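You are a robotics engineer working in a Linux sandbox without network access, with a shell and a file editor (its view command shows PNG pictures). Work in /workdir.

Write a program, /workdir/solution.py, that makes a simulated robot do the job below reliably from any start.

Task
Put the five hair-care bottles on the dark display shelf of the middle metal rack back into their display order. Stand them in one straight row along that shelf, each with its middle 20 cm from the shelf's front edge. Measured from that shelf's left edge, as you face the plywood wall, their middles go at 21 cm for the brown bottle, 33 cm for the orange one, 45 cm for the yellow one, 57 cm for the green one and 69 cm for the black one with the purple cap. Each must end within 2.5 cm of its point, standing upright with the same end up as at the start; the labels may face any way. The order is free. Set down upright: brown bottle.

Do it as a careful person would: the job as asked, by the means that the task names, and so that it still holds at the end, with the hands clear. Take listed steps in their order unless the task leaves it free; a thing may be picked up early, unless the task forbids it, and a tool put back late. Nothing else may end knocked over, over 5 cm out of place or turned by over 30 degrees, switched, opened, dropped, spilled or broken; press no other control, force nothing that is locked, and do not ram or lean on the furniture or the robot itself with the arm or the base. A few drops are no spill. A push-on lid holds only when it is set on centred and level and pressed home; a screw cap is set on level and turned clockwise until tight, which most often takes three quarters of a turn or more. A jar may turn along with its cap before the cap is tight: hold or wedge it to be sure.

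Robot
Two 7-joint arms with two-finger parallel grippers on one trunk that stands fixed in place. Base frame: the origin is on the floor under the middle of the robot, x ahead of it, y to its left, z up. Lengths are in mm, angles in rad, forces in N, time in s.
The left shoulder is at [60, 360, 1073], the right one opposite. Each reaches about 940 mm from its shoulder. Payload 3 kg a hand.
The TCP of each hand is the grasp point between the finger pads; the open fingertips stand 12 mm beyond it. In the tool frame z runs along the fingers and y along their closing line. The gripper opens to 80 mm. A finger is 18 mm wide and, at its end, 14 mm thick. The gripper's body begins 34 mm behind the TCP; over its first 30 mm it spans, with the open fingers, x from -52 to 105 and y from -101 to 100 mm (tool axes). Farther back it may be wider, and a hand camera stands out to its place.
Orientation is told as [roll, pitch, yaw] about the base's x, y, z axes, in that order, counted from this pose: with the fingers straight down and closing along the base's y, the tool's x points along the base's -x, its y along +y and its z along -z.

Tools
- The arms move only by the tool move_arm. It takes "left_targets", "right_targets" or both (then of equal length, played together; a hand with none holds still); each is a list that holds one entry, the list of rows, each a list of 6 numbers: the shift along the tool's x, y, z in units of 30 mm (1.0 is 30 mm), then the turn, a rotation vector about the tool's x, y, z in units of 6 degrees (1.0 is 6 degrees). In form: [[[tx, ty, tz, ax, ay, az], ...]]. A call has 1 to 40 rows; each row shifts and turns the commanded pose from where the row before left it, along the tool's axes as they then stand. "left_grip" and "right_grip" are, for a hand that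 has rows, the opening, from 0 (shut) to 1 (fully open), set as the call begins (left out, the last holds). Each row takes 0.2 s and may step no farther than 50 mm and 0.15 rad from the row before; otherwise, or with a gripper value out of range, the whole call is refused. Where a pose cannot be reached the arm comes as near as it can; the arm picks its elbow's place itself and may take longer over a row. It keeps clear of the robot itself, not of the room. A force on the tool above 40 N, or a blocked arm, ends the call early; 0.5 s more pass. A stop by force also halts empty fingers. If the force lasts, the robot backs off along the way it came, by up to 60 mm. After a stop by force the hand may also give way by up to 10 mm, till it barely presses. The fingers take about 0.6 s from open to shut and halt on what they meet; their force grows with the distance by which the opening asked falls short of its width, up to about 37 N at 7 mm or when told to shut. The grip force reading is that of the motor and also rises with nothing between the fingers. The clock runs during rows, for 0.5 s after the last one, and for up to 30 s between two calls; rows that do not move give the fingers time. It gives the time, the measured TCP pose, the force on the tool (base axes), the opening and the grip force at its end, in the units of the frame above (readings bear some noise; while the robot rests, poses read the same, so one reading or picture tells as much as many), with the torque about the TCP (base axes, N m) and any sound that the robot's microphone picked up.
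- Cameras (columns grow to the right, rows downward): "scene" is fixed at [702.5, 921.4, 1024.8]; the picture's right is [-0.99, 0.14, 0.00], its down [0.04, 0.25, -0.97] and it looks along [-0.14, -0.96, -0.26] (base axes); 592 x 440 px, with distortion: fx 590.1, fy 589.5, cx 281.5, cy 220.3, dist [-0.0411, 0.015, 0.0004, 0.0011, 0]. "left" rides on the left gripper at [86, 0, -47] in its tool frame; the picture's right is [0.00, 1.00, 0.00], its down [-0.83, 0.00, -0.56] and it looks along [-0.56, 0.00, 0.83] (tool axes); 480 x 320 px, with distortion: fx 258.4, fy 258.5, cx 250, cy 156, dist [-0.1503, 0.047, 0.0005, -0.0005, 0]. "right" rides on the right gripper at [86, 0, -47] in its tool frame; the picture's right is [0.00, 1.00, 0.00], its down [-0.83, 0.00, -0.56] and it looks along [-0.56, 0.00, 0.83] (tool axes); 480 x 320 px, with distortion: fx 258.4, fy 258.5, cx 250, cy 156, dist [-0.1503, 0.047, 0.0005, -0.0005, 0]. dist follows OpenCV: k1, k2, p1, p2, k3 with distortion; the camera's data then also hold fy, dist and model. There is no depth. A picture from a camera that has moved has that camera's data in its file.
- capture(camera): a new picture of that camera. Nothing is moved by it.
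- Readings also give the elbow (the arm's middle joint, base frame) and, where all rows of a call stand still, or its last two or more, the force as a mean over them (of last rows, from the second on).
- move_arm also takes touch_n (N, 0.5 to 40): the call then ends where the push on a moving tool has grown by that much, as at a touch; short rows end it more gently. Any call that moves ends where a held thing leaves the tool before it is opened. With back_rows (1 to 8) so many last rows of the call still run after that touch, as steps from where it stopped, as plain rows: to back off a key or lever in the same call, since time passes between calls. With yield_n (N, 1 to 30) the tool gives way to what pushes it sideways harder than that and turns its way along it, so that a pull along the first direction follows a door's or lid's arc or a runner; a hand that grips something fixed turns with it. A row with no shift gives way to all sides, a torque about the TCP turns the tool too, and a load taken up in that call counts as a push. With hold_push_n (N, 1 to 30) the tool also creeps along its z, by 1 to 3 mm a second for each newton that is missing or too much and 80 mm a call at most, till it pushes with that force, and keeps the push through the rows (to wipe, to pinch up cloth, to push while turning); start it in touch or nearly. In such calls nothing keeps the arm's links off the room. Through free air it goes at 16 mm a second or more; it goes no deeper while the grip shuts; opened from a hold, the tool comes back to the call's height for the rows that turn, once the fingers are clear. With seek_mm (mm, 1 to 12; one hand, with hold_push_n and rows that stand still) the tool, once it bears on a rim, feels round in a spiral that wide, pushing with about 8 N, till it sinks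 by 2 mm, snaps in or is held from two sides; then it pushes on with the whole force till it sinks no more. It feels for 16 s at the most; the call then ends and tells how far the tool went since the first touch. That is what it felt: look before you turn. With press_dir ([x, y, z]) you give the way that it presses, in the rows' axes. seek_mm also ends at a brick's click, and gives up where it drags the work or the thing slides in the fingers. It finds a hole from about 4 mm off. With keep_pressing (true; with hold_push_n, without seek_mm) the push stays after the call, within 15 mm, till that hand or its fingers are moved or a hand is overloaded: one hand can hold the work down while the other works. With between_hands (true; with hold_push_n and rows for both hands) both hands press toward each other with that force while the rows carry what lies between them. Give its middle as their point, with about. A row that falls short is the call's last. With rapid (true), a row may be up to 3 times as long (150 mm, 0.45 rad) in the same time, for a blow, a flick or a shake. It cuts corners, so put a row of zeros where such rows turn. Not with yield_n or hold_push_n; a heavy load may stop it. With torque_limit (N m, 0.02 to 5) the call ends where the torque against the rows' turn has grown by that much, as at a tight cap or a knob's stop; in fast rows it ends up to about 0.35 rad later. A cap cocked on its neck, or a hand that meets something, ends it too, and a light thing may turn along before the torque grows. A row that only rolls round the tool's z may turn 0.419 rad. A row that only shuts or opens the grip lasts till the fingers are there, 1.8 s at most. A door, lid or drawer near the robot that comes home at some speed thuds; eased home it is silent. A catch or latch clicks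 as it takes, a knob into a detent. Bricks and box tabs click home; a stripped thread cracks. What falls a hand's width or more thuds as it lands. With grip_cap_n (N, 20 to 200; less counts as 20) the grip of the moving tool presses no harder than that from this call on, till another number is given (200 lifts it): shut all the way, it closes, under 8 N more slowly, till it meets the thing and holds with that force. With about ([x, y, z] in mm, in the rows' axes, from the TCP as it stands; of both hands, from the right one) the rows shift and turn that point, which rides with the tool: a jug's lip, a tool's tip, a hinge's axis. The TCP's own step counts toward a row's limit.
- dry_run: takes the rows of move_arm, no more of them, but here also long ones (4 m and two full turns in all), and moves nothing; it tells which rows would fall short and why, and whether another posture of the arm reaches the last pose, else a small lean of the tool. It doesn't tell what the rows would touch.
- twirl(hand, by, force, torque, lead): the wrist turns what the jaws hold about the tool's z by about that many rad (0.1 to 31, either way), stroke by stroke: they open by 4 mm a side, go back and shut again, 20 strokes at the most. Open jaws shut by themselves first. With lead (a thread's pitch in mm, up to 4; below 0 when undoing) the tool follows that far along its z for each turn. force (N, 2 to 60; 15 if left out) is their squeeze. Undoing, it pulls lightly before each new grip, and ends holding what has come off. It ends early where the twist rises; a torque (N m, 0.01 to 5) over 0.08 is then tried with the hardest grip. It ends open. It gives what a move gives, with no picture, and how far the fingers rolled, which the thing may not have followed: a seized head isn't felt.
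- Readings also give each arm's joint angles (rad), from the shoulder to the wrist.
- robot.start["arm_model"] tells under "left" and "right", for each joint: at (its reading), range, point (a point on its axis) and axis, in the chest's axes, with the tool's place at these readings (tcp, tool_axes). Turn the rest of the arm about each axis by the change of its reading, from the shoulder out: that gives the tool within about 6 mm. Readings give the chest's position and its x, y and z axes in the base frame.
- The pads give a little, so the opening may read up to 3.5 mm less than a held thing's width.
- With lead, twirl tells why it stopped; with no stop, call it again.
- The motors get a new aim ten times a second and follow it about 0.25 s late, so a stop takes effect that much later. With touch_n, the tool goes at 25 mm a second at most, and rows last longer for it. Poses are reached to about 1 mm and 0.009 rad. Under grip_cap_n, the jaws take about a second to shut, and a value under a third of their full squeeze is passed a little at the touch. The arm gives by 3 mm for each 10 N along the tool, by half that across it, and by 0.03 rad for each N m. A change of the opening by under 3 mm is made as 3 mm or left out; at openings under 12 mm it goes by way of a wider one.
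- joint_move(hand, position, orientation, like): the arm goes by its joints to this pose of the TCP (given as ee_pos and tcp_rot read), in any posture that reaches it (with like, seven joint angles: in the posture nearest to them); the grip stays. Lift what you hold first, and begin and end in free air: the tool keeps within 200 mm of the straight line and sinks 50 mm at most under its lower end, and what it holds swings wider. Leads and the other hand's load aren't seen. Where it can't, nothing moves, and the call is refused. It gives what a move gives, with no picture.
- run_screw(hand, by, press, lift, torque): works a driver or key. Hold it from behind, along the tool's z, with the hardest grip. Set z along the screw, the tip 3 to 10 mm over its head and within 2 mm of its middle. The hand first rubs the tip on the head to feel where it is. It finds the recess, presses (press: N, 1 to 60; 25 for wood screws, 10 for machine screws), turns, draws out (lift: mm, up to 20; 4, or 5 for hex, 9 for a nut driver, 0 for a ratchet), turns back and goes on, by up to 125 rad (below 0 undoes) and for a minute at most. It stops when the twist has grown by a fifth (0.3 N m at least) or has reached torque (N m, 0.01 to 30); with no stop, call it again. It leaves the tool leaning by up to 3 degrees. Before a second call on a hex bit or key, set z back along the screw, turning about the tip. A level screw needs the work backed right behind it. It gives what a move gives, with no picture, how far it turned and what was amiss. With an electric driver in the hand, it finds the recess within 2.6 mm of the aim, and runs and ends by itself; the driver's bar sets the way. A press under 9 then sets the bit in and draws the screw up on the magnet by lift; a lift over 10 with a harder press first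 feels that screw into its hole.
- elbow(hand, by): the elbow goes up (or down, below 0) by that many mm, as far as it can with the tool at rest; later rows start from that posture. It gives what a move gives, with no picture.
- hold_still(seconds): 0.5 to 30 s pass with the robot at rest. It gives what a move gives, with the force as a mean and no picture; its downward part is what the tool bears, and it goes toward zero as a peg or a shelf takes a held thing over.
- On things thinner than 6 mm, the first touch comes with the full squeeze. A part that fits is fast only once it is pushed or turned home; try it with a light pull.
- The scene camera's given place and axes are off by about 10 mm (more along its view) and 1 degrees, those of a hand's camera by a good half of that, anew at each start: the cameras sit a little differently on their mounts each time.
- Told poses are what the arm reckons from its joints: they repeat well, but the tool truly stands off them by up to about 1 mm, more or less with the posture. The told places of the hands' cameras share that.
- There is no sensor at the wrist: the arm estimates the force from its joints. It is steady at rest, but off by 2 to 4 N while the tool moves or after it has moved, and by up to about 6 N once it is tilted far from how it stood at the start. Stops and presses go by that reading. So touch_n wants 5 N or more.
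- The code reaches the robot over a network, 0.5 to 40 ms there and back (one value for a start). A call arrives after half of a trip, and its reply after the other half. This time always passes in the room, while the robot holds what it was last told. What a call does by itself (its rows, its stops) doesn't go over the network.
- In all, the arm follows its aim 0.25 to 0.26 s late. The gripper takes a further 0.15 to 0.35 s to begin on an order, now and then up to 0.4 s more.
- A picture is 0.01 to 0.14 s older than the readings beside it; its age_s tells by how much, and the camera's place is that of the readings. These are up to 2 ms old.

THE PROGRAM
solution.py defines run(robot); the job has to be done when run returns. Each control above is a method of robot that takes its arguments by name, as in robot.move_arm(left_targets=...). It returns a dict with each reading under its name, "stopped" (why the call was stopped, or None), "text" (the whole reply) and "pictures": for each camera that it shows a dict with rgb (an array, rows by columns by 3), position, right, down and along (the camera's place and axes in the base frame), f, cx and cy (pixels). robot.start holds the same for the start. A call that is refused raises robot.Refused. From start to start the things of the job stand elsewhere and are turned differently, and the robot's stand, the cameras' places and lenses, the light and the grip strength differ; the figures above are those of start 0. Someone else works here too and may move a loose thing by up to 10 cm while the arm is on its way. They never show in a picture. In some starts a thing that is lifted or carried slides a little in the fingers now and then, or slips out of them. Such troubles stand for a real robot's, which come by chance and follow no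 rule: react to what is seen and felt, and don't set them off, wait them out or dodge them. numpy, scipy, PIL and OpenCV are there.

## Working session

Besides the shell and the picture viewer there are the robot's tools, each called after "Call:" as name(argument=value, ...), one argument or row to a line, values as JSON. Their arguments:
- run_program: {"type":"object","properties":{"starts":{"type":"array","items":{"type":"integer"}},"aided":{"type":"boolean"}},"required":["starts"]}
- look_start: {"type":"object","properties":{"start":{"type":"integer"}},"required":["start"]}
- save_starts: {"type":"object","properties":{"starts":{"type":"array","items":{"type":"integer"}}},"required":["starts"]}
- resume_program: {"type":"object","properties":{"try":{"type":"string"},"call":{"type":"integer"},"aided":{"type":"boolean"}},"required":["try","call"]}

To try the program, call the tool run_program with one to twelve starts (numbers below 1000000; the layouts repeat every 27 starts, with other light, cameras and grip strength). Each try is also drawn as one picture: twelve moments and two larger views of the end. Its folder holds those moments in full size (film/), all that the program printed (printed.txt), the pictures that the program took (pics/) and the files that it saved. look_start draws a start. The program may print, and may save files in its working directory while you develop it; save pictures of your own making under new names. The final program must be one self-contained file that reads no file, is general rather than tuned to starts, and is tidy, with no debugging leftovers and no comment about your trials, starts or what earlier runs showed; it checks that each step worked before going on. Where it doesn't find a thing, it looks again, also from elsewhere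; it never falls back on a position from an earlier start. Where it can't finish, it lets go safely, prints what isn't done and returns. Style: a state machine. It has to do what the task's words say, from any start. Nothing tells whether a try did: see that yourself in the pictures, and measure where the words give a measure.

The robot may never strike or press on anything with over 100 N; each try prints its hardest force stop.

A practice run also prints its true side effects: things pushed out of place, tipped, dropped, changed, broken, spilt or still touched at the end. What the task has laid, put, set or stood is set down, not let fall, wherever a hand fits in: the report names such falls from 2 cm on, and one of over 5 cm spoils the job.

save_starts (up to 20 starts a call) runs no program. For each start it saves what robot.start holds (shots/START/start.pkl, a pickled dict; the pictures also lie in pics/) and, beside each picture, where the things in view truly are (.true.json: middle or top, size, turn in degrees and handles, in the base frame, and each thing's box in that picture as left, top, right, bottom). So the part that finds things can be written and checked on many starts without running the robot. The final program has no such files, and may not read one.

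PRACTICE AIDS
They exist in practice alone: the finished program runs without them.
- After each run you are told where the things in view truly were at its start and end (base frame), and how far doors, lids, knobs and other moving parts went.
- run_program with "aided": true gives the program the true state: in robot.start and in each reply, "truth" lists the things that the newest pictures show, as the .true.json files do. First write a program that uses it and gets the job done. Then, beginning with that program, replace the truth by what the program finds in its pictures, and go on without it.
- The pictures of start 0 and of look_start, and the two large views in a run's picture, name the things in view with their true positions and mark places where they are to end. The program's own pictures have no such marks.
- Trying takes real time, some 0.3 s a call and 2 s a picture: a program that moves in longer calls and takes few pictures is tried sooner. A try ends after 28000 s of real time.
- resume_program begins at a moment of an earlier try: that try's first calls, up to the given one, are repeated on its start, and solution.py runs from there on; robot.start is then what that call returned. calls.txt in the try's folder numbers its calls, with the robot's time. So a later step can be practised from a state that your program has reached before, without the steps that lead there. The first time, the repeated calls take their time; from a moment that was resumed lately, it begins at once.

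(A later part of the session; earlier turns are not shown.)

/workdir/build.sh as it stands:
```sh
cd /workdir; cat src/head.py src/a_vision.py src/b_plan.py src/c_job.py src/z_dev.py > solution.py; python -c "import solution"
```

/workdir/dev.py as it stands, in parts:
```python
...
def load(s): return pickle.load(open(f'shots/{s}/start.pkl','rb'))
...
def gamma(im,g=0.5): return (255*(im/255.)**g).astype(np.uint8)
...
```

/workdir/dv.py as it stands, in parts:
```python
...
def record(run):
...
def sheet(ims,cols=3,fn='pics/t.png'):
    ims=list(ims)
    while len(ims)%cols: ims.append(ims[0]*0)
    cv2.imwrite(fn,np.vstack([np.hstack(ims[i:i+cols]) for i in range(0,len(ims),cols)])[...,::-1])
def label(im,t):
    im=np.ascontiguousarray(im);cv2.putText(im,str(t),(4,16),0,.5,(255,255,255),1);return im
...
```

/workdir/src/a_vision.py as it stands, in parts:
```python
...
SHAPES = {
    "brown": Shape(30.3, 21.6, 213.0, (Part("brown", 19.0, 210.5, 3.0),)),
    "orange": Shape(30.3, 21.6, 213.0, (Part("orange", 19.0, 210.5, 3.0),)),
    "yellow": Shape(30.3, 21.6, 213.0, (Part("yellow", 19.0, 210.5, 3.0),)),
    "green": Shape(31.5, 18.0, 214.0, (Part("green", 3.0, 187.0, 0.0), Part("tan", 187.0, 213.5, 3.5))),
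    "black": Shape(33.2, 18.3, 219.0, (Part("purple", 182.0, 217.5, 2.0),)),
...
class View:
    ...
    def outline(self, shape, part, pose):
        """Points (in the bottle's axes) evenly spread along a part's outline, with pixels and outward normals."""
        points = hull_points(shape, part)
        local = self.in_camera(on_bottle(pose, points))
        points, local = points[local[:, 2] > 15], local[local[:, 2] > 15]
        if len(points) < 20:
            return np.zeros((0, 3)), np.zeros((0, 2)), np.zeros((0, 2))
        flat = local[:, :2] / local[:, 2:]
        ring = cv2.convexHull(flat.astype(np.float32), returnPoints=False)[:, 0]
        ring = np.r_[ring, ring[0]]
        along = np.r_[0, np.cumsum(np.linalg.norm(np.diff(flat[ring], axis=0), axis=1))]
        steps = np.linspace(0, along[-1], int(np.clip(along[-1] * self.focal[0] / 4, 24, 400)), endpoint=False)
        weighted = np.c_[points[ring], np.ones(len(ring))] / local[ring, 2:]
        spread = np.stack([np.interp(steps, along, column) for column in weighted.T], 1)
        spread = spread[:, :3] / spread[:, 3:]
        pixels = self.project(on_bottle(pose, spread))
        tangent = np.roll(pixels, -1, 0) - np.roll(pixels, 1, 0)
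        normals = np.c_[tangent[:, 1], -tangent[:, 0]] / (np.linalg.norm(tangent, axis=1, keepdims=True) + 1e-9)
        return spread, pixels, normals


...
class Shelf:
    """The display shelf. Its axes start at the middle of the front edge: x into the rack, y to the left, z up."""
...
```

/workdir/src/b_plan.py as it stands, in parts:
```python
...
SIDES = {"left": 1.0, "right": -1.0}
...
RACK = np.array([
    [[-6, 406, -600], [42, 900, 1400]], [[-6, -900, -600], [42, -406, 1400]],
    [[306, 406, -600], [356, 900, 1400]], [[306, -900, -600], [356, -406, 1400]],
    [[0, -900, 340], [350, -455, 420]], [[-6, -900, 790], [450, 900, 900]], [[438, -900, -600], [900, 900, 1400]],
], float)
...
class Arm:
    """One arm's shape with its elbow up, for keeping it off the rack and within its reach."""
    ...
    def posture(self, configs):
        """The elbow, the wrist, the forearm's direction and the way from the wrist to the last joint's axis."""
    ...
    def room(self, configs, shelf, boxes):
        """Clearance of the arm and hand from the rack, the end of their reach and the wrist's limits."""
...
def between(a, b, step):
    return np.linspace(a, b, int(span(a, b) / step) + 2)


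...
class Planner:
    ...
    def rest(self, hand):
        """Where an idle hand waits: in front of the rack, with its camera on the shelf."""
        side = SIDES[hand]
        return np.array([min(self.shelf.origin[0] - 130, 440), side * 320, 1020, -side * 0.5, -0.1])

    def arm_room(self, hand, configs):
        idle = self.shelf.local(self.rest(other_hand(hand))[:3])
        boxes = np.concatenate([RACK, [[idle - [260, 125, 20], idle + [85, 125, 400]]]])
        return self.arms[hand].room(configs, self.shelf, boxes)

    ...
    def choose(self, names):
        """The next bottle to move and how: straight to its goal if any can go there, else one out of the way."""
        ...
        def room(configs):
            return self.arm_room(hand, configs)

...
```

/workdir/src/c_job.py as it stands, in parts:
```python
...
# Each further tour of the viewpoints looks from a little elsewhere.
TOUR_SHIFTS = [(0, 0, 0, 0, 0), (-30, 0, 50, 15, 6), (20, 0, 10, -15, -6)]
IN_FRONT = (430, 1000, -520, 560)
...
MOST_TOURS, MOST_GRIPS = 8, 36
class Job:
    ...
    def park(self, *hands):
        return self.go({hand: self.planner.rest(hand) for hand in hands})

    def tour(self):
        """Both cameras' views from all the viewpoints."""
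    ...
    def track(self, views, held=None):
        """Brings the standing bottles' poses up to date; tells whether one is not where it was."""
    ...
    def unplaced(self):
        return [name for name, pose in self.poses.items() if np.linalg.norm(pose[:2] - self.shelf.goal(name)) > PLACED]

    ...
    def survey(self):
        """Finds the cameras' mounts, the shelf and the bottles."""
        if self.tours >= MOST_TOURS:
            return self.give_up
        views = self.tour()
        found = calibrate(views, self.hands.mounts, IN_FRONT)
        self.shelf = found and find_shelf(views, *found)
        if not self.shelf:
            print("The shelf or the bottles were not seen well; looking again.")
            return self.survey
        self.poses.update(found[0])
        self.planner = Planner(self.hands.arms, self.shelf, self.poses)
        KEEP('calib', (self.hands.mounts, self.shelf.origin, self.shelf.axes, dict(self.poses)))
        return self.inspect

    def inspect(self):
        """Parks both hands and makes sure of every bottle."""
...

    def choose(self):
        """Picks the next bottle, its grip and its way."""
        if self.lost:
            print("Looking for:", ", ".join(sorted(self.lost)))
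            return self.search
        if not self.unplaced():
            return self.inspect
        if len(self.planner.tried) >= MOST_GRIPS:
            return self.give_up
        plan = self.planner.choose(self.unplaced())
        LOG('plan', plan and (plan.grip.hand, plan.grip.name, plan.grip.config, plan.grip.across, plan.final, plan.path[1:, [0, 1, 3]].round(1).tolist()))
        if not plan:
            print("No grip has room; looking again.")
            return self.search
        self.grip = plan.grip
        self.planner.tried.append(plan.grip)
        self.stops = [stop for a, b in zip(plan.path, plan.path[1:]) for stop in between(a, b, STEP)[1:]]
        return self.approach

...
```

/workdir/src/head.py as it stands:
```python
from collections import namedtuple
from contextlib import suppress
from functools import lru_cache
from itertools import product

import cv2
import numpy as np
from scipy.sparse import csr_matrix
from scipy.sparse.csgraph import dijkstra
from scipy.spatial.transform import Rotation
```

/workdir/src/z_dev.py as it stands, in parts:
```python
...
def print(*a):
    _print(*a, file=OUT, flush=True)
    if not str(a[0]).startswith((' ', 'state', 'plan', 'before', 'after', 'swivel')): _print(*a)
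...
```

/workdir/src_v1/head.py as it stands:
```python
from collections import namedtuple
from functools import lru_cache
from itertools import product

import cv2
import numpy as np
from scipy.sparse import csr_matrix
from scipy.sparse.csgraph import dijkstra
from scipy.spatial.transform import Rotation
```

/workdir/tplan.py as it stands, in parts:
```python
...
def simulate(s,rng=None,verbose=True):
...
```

```bash
cd /workdir; for s in 19 0 9; do echo == $s; grep -E '^  (moved|missing|elbow now|ref|regrip)|^The|^Look|^plan|STOP' runs/012_start$s/out.txt | cut -c1-150; done; python clr.py '012_*'
```

```text
== 19
Looking for: black, orange
plan ('right', 'black', array([690.64, -84.59, 792.18,  -0.  ,   0.  ]), False, True, [[750.0, -140.0, -0.0]])
  elbow now right -1
  elbow now right -1
  ref 79 81 [-7.61  1.18  0.07  0.    0.01  0.04] 2.4
plan ('left', 'orange', array([761.24, 365.26, 786.18,  -0.7 ,   0.  ]), False, True, [[750.0, 220.0, -0.2]])
  ref 144 145 [-0.99  1.95  9.67  0.    0.01  0.01] 1.7
plan ('left', 'yellow', array([587.33,  68.79, 786.18,  -0.77,   0.  ]), False, True, [[750.0, 100.0, 0.0]])
  elbow now left -1
  elbow now left 4
  ref 167 177 [ 0.56  0.7   0.12  0.   -0.    0.  ] 1.6
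plan ('left', 'brown', array([613.15, 163.84, 786.18,  -0.76,   0.  ]), False, True, [[719.0, 320.8, 0.0], [750.0, 340.0, 0.0]])
  elbow now left 0
  ref 162 173 [-0.46  0.24  3.55  0.   -0.01  0.01] 2.2
The brown bottle slid in the fingers.
  regrip 158 176 [-1.12  0.06]
  ref 157 171 [-0.23  0.4   4.3   0.   -0.    0.  ] 1.6
plan ('right', 'green', array([ 649.14, -262.34,  791.24,    1.58,    0.49]), True, True, [[641.0, -142.0, 2.1], [750.0, -20.0, 2.1]])
  elbow now right -1
  ref 72 126 [ 0.92 -2.9  -1.86  0.   -0.02  0.  ] 3.1
The green bottle slid in the fingers.
  regrip 72 170 [ 0.58 -6.84]
  ref 64 137 [ 2.32 -4.61 -1.54  0.   -0.02 -0.  ] 3.9
The green bottle slid in the fingers.
  regrip 61 171 [-0.57 -0.3 ]
  ref 82 135 [ 2.01 -4.54 -0.98  0.   -0.03 -0.  ] 3.6
Looking for: black, brown, orange
== 0
Looking for: black
  elbow now right -1
plan ('right', 'black', array([ 668.46, -168.34,  792.13,   -0.01,    0.  ]), False, True, [[750.0, -239.0, -0.0]])
  elbow now right 0
  ref 62 63 [ 6.27  4.6   2.84  0.    0.02 -0.04] 1.2
plan ('left', 'yellow', array([591.44,  69.7 , 786.13,   0.16,   0.  ]), False, True, [[750.0, 1.0, 0.2]])
  elbow now left 0
  ref 182 188 [-0.23 -0.14  1.36  0.   -0.    0.  ] 0.8
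The yellow bottle slid in the fingers.
  regrip 177 193 [-2.85  1.45]
  ref 175 182 [-0.94  0.05  4.63  0.   -0.    0.01] 1.1
plan ('left', 'orange', array([666.13, 281.91, 786.13,  -1.37,   0.  ]), False, True, [[750.0, 200.0, -0.8], [750.0, 121.0, 0.5]])
  elbow now left 4
  ref 154 170 [0.38 0.19 5.01 0.   0.   0.  ] 1.6
plan ('left', 'brown', array([666.63, 153.35, 786.13,  -1.32,   0.  ]), False, True, [[750.0, 241.0, -0.0]])
  elbow now left 0
  elbow now left 2
  ref 164 176 [ 0.11  0.48  4.12  0.   -0.    0.  ] 1.4
The brown bottle slid in the fingers.
  regrip 159 183 [-0.36  0.99]
  ref 163 175 [ 0.96 -1.19  2.02  0.   -0.    0.  ] 2.3
plan ('right', 'green', array([ 594.1 , -285.1 ,  787.13,    0.02,    0.  ]), False, True, [[750.0, -119.0, -0.8]])
  ref 203 219 [ 0.06  1.18  1.75  0.   -0.   -0.01] 2.5
Looking for: black
== 9
Looking for: black
plan ('left', 'brown', array([652.07, 186.58, 784.85,  -0.55,   0.  ]), False, True, [[798.2, 239.8, -0.0]])
  elbow now left 3
  ref 157 172 [-1.07 -1.27  0.08  0.   -0.01 -0.  ] 2.0
plan ('right', 'black', array([ 688.81, -108.37,  790.85,   -0.02,    0.  ]), False, True, [[753.4, -112.9, -0.0], [799.8, -177.9, -0.0], [799.8, -240
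  ref 74 74 [-0.25  0.11  1.74  0.   -0.   -0.  ] 1.3
plan ('right', 'green', array([ 703.99, -197.92,  785.85,    0.01,    0.  ]), False, True, [[799.4, -120.2, -0.8]])
  ref 169 174 [-0.22  0.1   2.19  0.   -0.   -0.01] 1.9
plan ('right', 'yellow', array([756.33,  85.17, 792.7 ,  -0.14,  -0.35]), False, True, [[799.0, -0.2, -0.1]])
  ref 183 192 [-0.56 -0.85 -0.96  0.   -0.01  0.01] 1.5
plan ('left', 'orange', array([881.58, 220.39, 795.45,   2.14,   0.49]), False, True, [[798.6, 119.8, 1.4]])
  ref 105 108 [-0.7  -1.1   1.57  0.   -0.   -0.  ] 1.8
Looking for: black, brown
start0 l true 17 (link 6 swivel 2) planned 14 #33 | r true 18 (link 6 swivel 3) planned 15 #33 |
start19 l true 18 (link 6 swivel 2) planned 14 #32 | r true 18 (link 6 swivel 3) planned 15 #32 |
start9 l true 27 (link 5 swivel 0) planned 25 #32 | r true 28 (link 5 swivel -2) planned 25 #32 |
```

View /workdir/runs/012_start19/film.png

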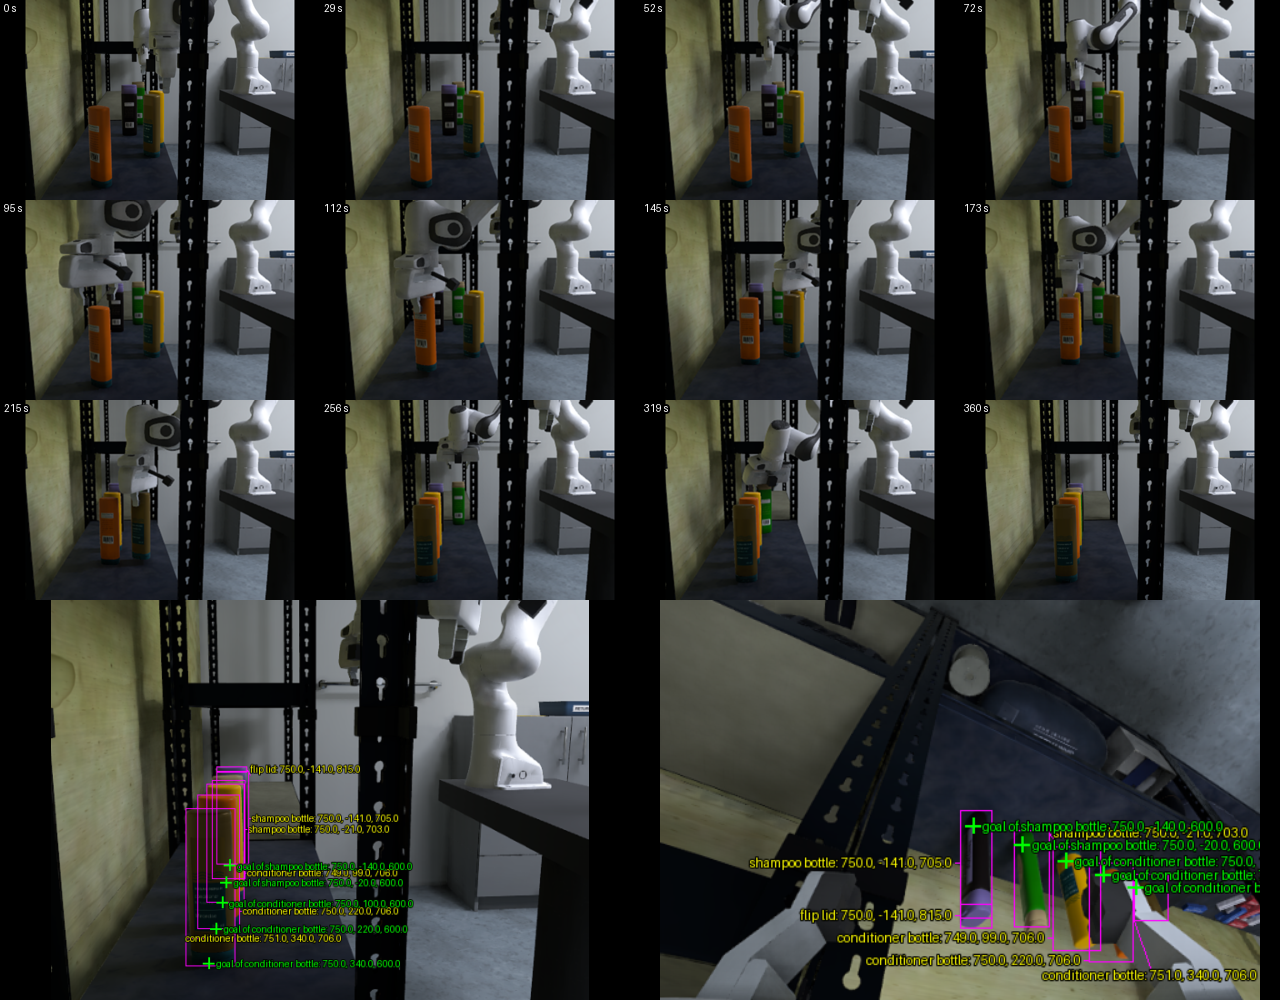

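```bash
cd /workdir; cat > ev.sh <<'E'
# usage: ev.sh run  -> compact slide events
grep -B${2:-3} -A${3:-14} -e '^The' runs/$1/out.txt | sed -E 's/F\[[^]]*\]//; s/ +/ /g; s/\[ /[/g; s/\{[^}]*\}//' | grep -v '^state' | cut -c1-110
E
sh ev.sh 012_start19 5 9; sh ev.sh 012_start0 4 9
```

```text
 truth cond [621. 177. 722.] yaw 137.0 tilt 0 [616.0, 829.0]
 held 162 172 [-0.34 -0.37 -0.07] 0.6
 #214 198.0s l [628.2 186. 803.6] [-0. -0. -0.64] o42.9 g31.1 
 truth cond [627. 187. 707.] yaw 140.0 tilt 1 [600.0, 813.0]
 held 151 159 [-1.31 -0.29 -19.37] 14.6
The brown bottle slid in the fingers.
 #217 199.3s l [627. 186.2 803.4] [0. -0.01 -0.64] o42.9 g31.2 
 #218 200.5s  l [626.9 186. 803.4] [0. -0. -0.64] o42.9 g31.0 TOUCH
 #219 202.6s  l [626.9 186.1 803.4] [0. -0. -0.64] o55.1 g0.1 
 truth cond [625. 186. 706.] yaw 140.0 tilt 0 [600.0, 813.0]
 regrip 158 176 [-1.12 0.06]
 #222 204.2s  l [626.1 186.3 786.2] [0. -0. -0.64] o55.1 g0.1 
--
 truth sham [647. -236. 720.] yaw 7.0 tilt 0 [617.0, 823.0]
 held 63 127 [-0.31 0.88 0.19] 0.6
 #307 272.1s r [646.5 -221.9 807.7] [-0. 0.49 1.75] o60.5 g30.7 
 truth sham [648. -232. 703.] yaw 6.0 tilt 0 [600.0, 806.0]
 held 68 145 [-9.24 2.69 -15.4 ] 25.9
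The green bottle slid in the fingers.
 #310 273.3s r [646.4 -221.8 807.7] [-0. 0.49 1.75] o60.5 g30.6 
 #311 274.5s  r [646.8 -221.8 807.8] [0. 0.49 1.75] o60.5 g30.9 TOUCH
 #312 276.6s  r [646.9 -222.8 807.9] [0.01 0.49 1.76] o74.5 g0.0 
 truth sham [646. -232. 703.] yaw 6.0 tilt 0 [600.0, 806.0]
 regrip 72 170 [0.58 -6.84]
 #315 278.2s  r [647.7 -229.3 791.1] [0. 0.49 1.75] o74.5 g0.0 
--
 ref 64 137 [2.32 -4.61 -1.54 0. -0.02 -0. ] 3.9
 #319 281.2s r [648. -228.9 808.6] [0.01 0.49 1.75] o60.5 g28.8 
 truth sham [647. -232. 703.] yaw 4.0 tilt 1 [600.0, 807.0]
 truth sham [647. -232. 703.] yaw 4.0 tilt 1 [600.0, 807.0]
 held 62 148 [-0.05 -0.94 -15.92] 7.8
The green bottle slid in the fingers.
 #322 282.5s r [647. -228.9 808.3] [-0.01 0.49 1.75] o60.5 g31.2 
 #323 283.6s  r [647.6 -229.2 808.6] [0. 0.49 1.75] o60.5 g30.6 TOUCH
 #324 285.7s  r [647.6 -229.1 808.6] [0. 0.49 1.75] o74.5 g0.1 
 regrip 61 171 [-0.57 -0.3 ]
 #327 287.3s  r [647.1 -229.3 790.8] [0. 0.49 1.75] o74.5 g0.0 
 held 169 182 [0.25 -0. 0.46] 0.5
 #117 114.5s l [671.3 34.9 804.3] [0.01 0.01 0.16] o43.2 g37.1 
 truth cond [664. 37. 707.] yaw -167.0 tilt 2 [600.0, 814.0]
 held 162 173 [-7.4 3.89 -16.89] 21.9
The yellow bottle slid in the fingers.
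 #120 116.1s l [664.1 38.6 803.9] [-0.01 0. 0.16] o43.2 g36.4 
 #121 117.3s  l [664.2 38.2 803.9] [-0.01 0. 0.16] o43.2 g36.5 TOUCH
 #122 119.4s  l [664.2 38.1 803.9] [0. 0. 0.16] o55.1 g0.0 
 truth cond [660. 41. 706.] yaw -167.0 tilt 0 [600.0, 813.0]
 regrip 177 193 [-2.85 1.45]
 #125 120.9s  l [660.7 39.5 786.1] [0. 0. 0.16] o55.1 g0.1 
--
 ref 164 176 [0.11 0.48 4.12 0. -0. 0. ] 1.4
 #251 221.2s l [667.1 153.3 803.9] [0. -0.01 -1.31] o43.0 g35.6 
 truth cond [667. 153. 706.] yaw -78.0 tilt 0 [600.0, 813.0]
 held 147 158 [1.44 0.3 -19.69] 5.9
The brown bottle slid in the fingers.
 #254 222.5s l [668.1 153.4 803.9] [-0. -0.01 -1.32] o43.0 g35.8 
 #255 223.7s  l [667.8 153.5 803.9] [-0. -0.01 -1.32] o43.0 g35.3 TOUCH
 #256 225.6s  l [668.9 153.4 804.1] [-0. -0.01 -1.32] o55.0 g0.0 
 truth cond [668. 153. 706.] yaw -78.0 tilt 0 [600.0, 813.0]
 regrip 159 183 [-0.36 0.99]
 #259 227.2s  l [668.4 154.6 785.9] [0. -0.01 -1.32] o55.0 g0.0 
```

```bash
cd /workdir; cat > vp.py <<'E'
from dev import *
exec(open('src/head.py').read()+open('src/a_vision.py').read()+open('src/b_plan.py').read())
np.set_printoptions(precision=0,suppress=True,linewidth=200)
st=load(0);A={h:Arm(h,st) for h in SIDES}
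VP=np.array([(520, 170, 1030, 0, 8), (540, 170, 1030, 45, 15), (490, 170, 950, 0, -12),(560, 180, 1010, -45, 8), (700, 170, 1020, 0, 12)], float)
for sh in [(0,0,0,0,0),(-30,-10,0,12,5),(20,-15,-15,12,-5),(-30,-10,-10,-12,4),(25,-15,-15,8,-6)]:
    out=[]
    for h,side in SIDES.items():
        C=np.array([np.r_[x,side*y,z,np.radians([side*yaw,p])] for x,y,z,yaw,p in VP+sh]);r=[]
        for a,b in zip(C,C[1:]):
            r.append(min(A[h].room(between(a,b,8),Shelf([fx,fy,600],0),RACK).min() for fx in(500,550,601) for fy in(-51,0,50,100)))
        out.append(np.array(r))
    print(sh,*out)
for pitch in(-.1,-.2,-.3):
  for z in(1020,1040):
    print(pitch,z,[round(A[h].room(np.array([[min(fx-130,440),s*320,z,-s*.5,pitch]]),Shelf([fx,fy,600],0),RACK)[0]) for h,s in SIDES.items() for fx in(500,601) for fy in(-51,100)],np.linalg.norm(A['left'].posture(np.array([[370,320,z,-.5,pitch]]))[1]-A['left'].shoulder))
print(st['arm_model']['left']['range'])
E
python vp.py; python - <<'E'
import sys;sys.path.insert(0,'/workdir')
from dv import *
st,caps,cal,R=record('012_start0')
ns=[n for n,c in caps.items() if abs(c['now'][c['hand']+'_ee_pos'][2]-1020)<2 and c['now'][c['hand']+'_ee_pos'][0]<445]
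print([caps[n]['now'][caps[n]['hand']+'_joint angles'] for n in ns[:2]])
st,c2,cal,R=record('012_start9');n2=[n for n,c in c2.items() if abs(c['now'][c['hand']+'_ee_pos'][2]-1020)<2 and c['now'][c['hand']+'_ee_pos'][0]<445]
sheet([label(gamma(caps[n]['pic']['rgb'],.7)[::-1,::-1],n) for n in (ns[0],ns[60],ns[-1])]+[label(gamma(c2[n]['pic']['rgb'],.7)[::-1,::-1],n) for n in (n2[0],n2[60],n2[-1])])
E
```

```text
(0, 0, 0, 0, 0) [56. 31. 31. 20.] [ 7.  7. 27. 13.]
(-30, -10, 0, 12, 5) [55. 50. 50. 18.] [ 9.  9. 36. 18.]
(20, -15, -15, 12, -5) [76. 23. 23. 25.] [27. 23. 23. 14.]
(-30, -10, -10, -12, 4) [66. 36. 36. 26.] [17. 17. 36. 26.]
(25, -15, -15, 8, -6) [77. 17. 17. 26.] [29. 17. 17. 14.]
-0.1 1020 [51, 98, 82, 85, 80, 51, 85, 82] 251.7805866492182
-0.1 1040 [51, 108, 82, 94, 80, 51, 94, 82] 263.7972371278413
-0.2 1020 [57, 85, 69, 69, 82, 57, 69, 69] 231.37044600764008
-0.2 1040 [57, 95, 78, 78, 82, 57, 78, 78] 243.46885614835244
-0.3 1020 [62, 71, 52, 52, 71, 62, 52, 52] 211.6139698661649
-0.3 1040 [62, 82, 63, 63, 82, 62, 63, 63] 223.56124548881866
[[-2.86234, 2.86234], [-1.72788, 1.72788], [-2.86234, 2.86234], [0.10472, 3.03687], [-2.86234, 2.86234], [-0.57596, 3.12414], [-3.64774, 2.07694]]
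[[0.161, -0.567, -0.068, 2.782, 0.01, 0.838, -0.403], [0.744, -0.702, -0.667, 2.759, -0.478, 0.929, -0.035]]
```

View /workdir/pics/t.png

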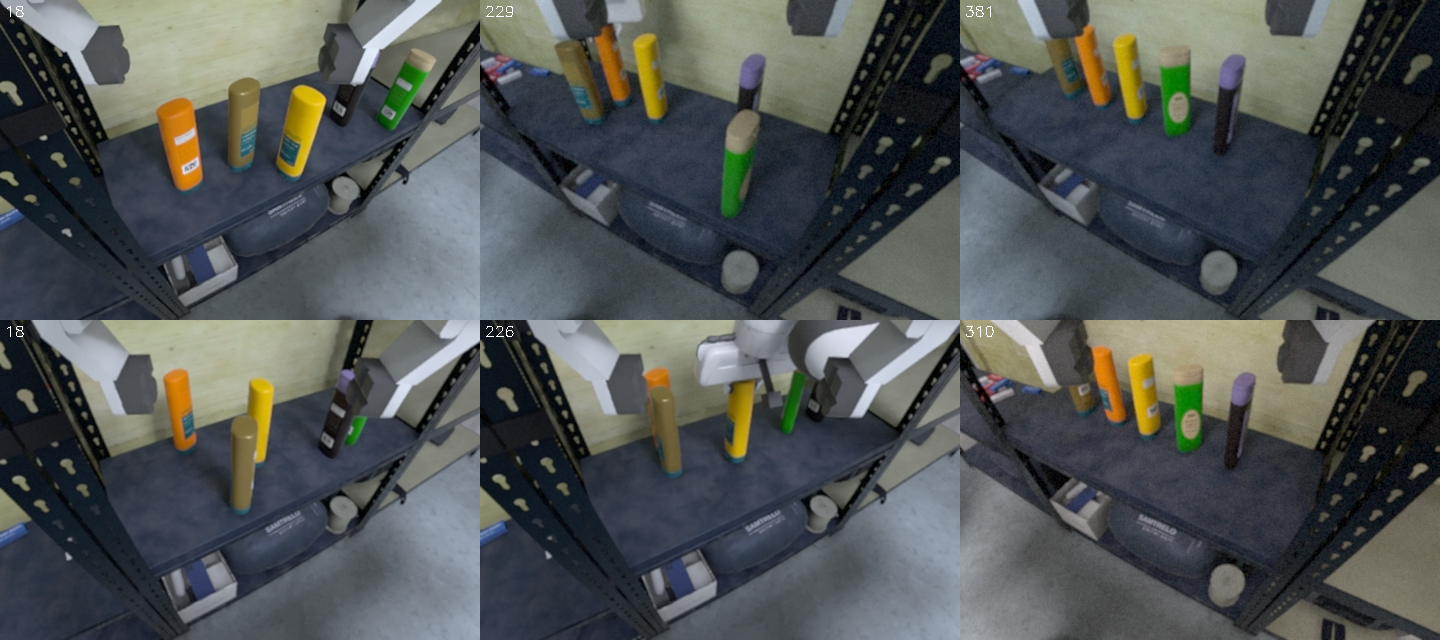

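```bash
cd /workdir; sed -i 's/^VP=.*/VP=np.array([(520, 170, 1030, 0, 8), (550, 155, 1025, 50, 12), (490, 170, 950, 0, -12),(560, 180, 1010, -45, 8), (700, 170, 1010, 0, 12)], float)/; s/^for sh in .*/for sh in [(0,0,0,0,0),(-30,-10,-10,-12,4),(15,-5,-15,10,-4)]:/' vp.py; python vp.py | head -3; python - <<'E'
s=open('src/c_job.py').read()
s=s.replace("(540, 170, 1030, 45, 15)","(550, 155, 1025, 50, 12)").replace("(700, 170, 1020, 0, 12)","(700, 170, 1010, 0, 12)")
s=s.replace("(-30, 0, 50, 15, 6), (20, 0, 10, -15, -6)]","(-30, -10, -10, -12, 4), (15, -5, -15, 10, -4)]")
a=s.index("        return self.inspect\n\n    def inspect");b=s.index("    def choose(self):")
s=s[:a]+'''        self.lost -= set(self.poses)
        self.park(*SIDES)
        self.track(self.hands.views())
        return self.choose

    def search(self):
        """Makes sure of every bottle from many sides, and parks both hands."""
        if self.tours >= MOST_TOURS:
            return self.give_up
        self.park(*SIDES)
        views = self.tour()
        self.lost = set(SHAPES)
        if self.track(views):
            self.track(views)
        self.park(*SIDES)
        self.track(self.hands.views())
        return self.choose if self.lost or self.unplaced() else self.report

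'''+s[b:]
s=s.replace("            return self.inspect\n","            return self.search\n")
open('src/c_job.py','w').write(s)
s=open('src/b_plan.py').read()
s=s.replace("side * 320, 1020, -side * 0.5, -0.1]","side * 320, 1040, -side * 0.5, -0.24]")
s=s.replace("[[idle - [260, 125, 20], idle + [85, 125, 400]]]","[[idle - [300, 125, 20], idle + [85, 125, 400]]]")
open('src/b_plan.py','w').write(s)
s=open('src/a_vision.py').read()
s=s.replace("/ 4, 24, 400))","/ 4, 56, 400))")
open('src/a_vision.py','w').write(s)
E
sh build.sh; (python trackb.py 0 & python trackb.py 1; wait); python trackr.py
```

```text
(0, 0, 0, 0, 0) [64. 31. 31. 22.] [24. 24. 27. 12.]
(-30, -10, -10, -12, 4) [77. 36. 36. 28.] [32. 32. 36. 27.]
(15, -5, -15, 10, -4) [72. 21. 21. 27.] [32. 21. 21. 10.]
213.23720264434814 0.08605694234552354
213.4464237689972 0.08238602996839432
held False 1315 sure 1086 err [1.26 2.2  3.45 3.94] precise [1.11 1.97 2.77 3.45]
  move 12 85 found 84 yaw ok 80 wrong 0 missing 0 unnoticed 1
  move 25 77 found 74 yaw ok 67 wrong 0 missing 0 unnoticed 3
  move 50 67 found 64 yaw ok 64 wrong 0 missing 0 unnoticed 3
  move 100 82 found 80 yaw ok 80 wrong 0 missing 2 unnoticed 0
held True 2056 sure 670 err [1.29 2.43 4.   5.93] precise [1.12 2.01 2.82 3.93]
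   start9 [174] green 44 72 True [3.36 0.32 0.51]
   start9 [180] green 65 97 True [4.76 0.37 0.47]
  move 12 49 found 48 yaw ok 42 wrong 1 missing 0 unnoticed 0
  move 25 53 found 44 yaw ok 38 wrong 3 missing 2 unnoticed 4
  move 50 50 found 43 yaw ok 43 wrong 0 missing 4 unnoticed 3
  move 100 43 found 35 yaw ok 33 wrong 2 missing 3 unnoticed 3
```

```bash
cd /workdir; sed -i 's/(700, 170, 1010, 0, 12)/(700, 165, 1010, 0, 12)/' src/c_job.py; sh build.sh; cat > tplan2.py <<'E'
from tplan import *
rng=np.random.default_rng(int(sys.argv[1]));res=[]
for k in range(int(sys.argv[2])):
    res.append(simulate(int(rng.integers(27)),rng,False))
print('n',len(res),'stuck',sum(w<0 for w,n in res),'moves',np.bincount([n for w,n in res]))
E
nohup python tplan2.py 1 80 > /tmp/p1.txt 2>&1 &
```

```text
(no output)
```

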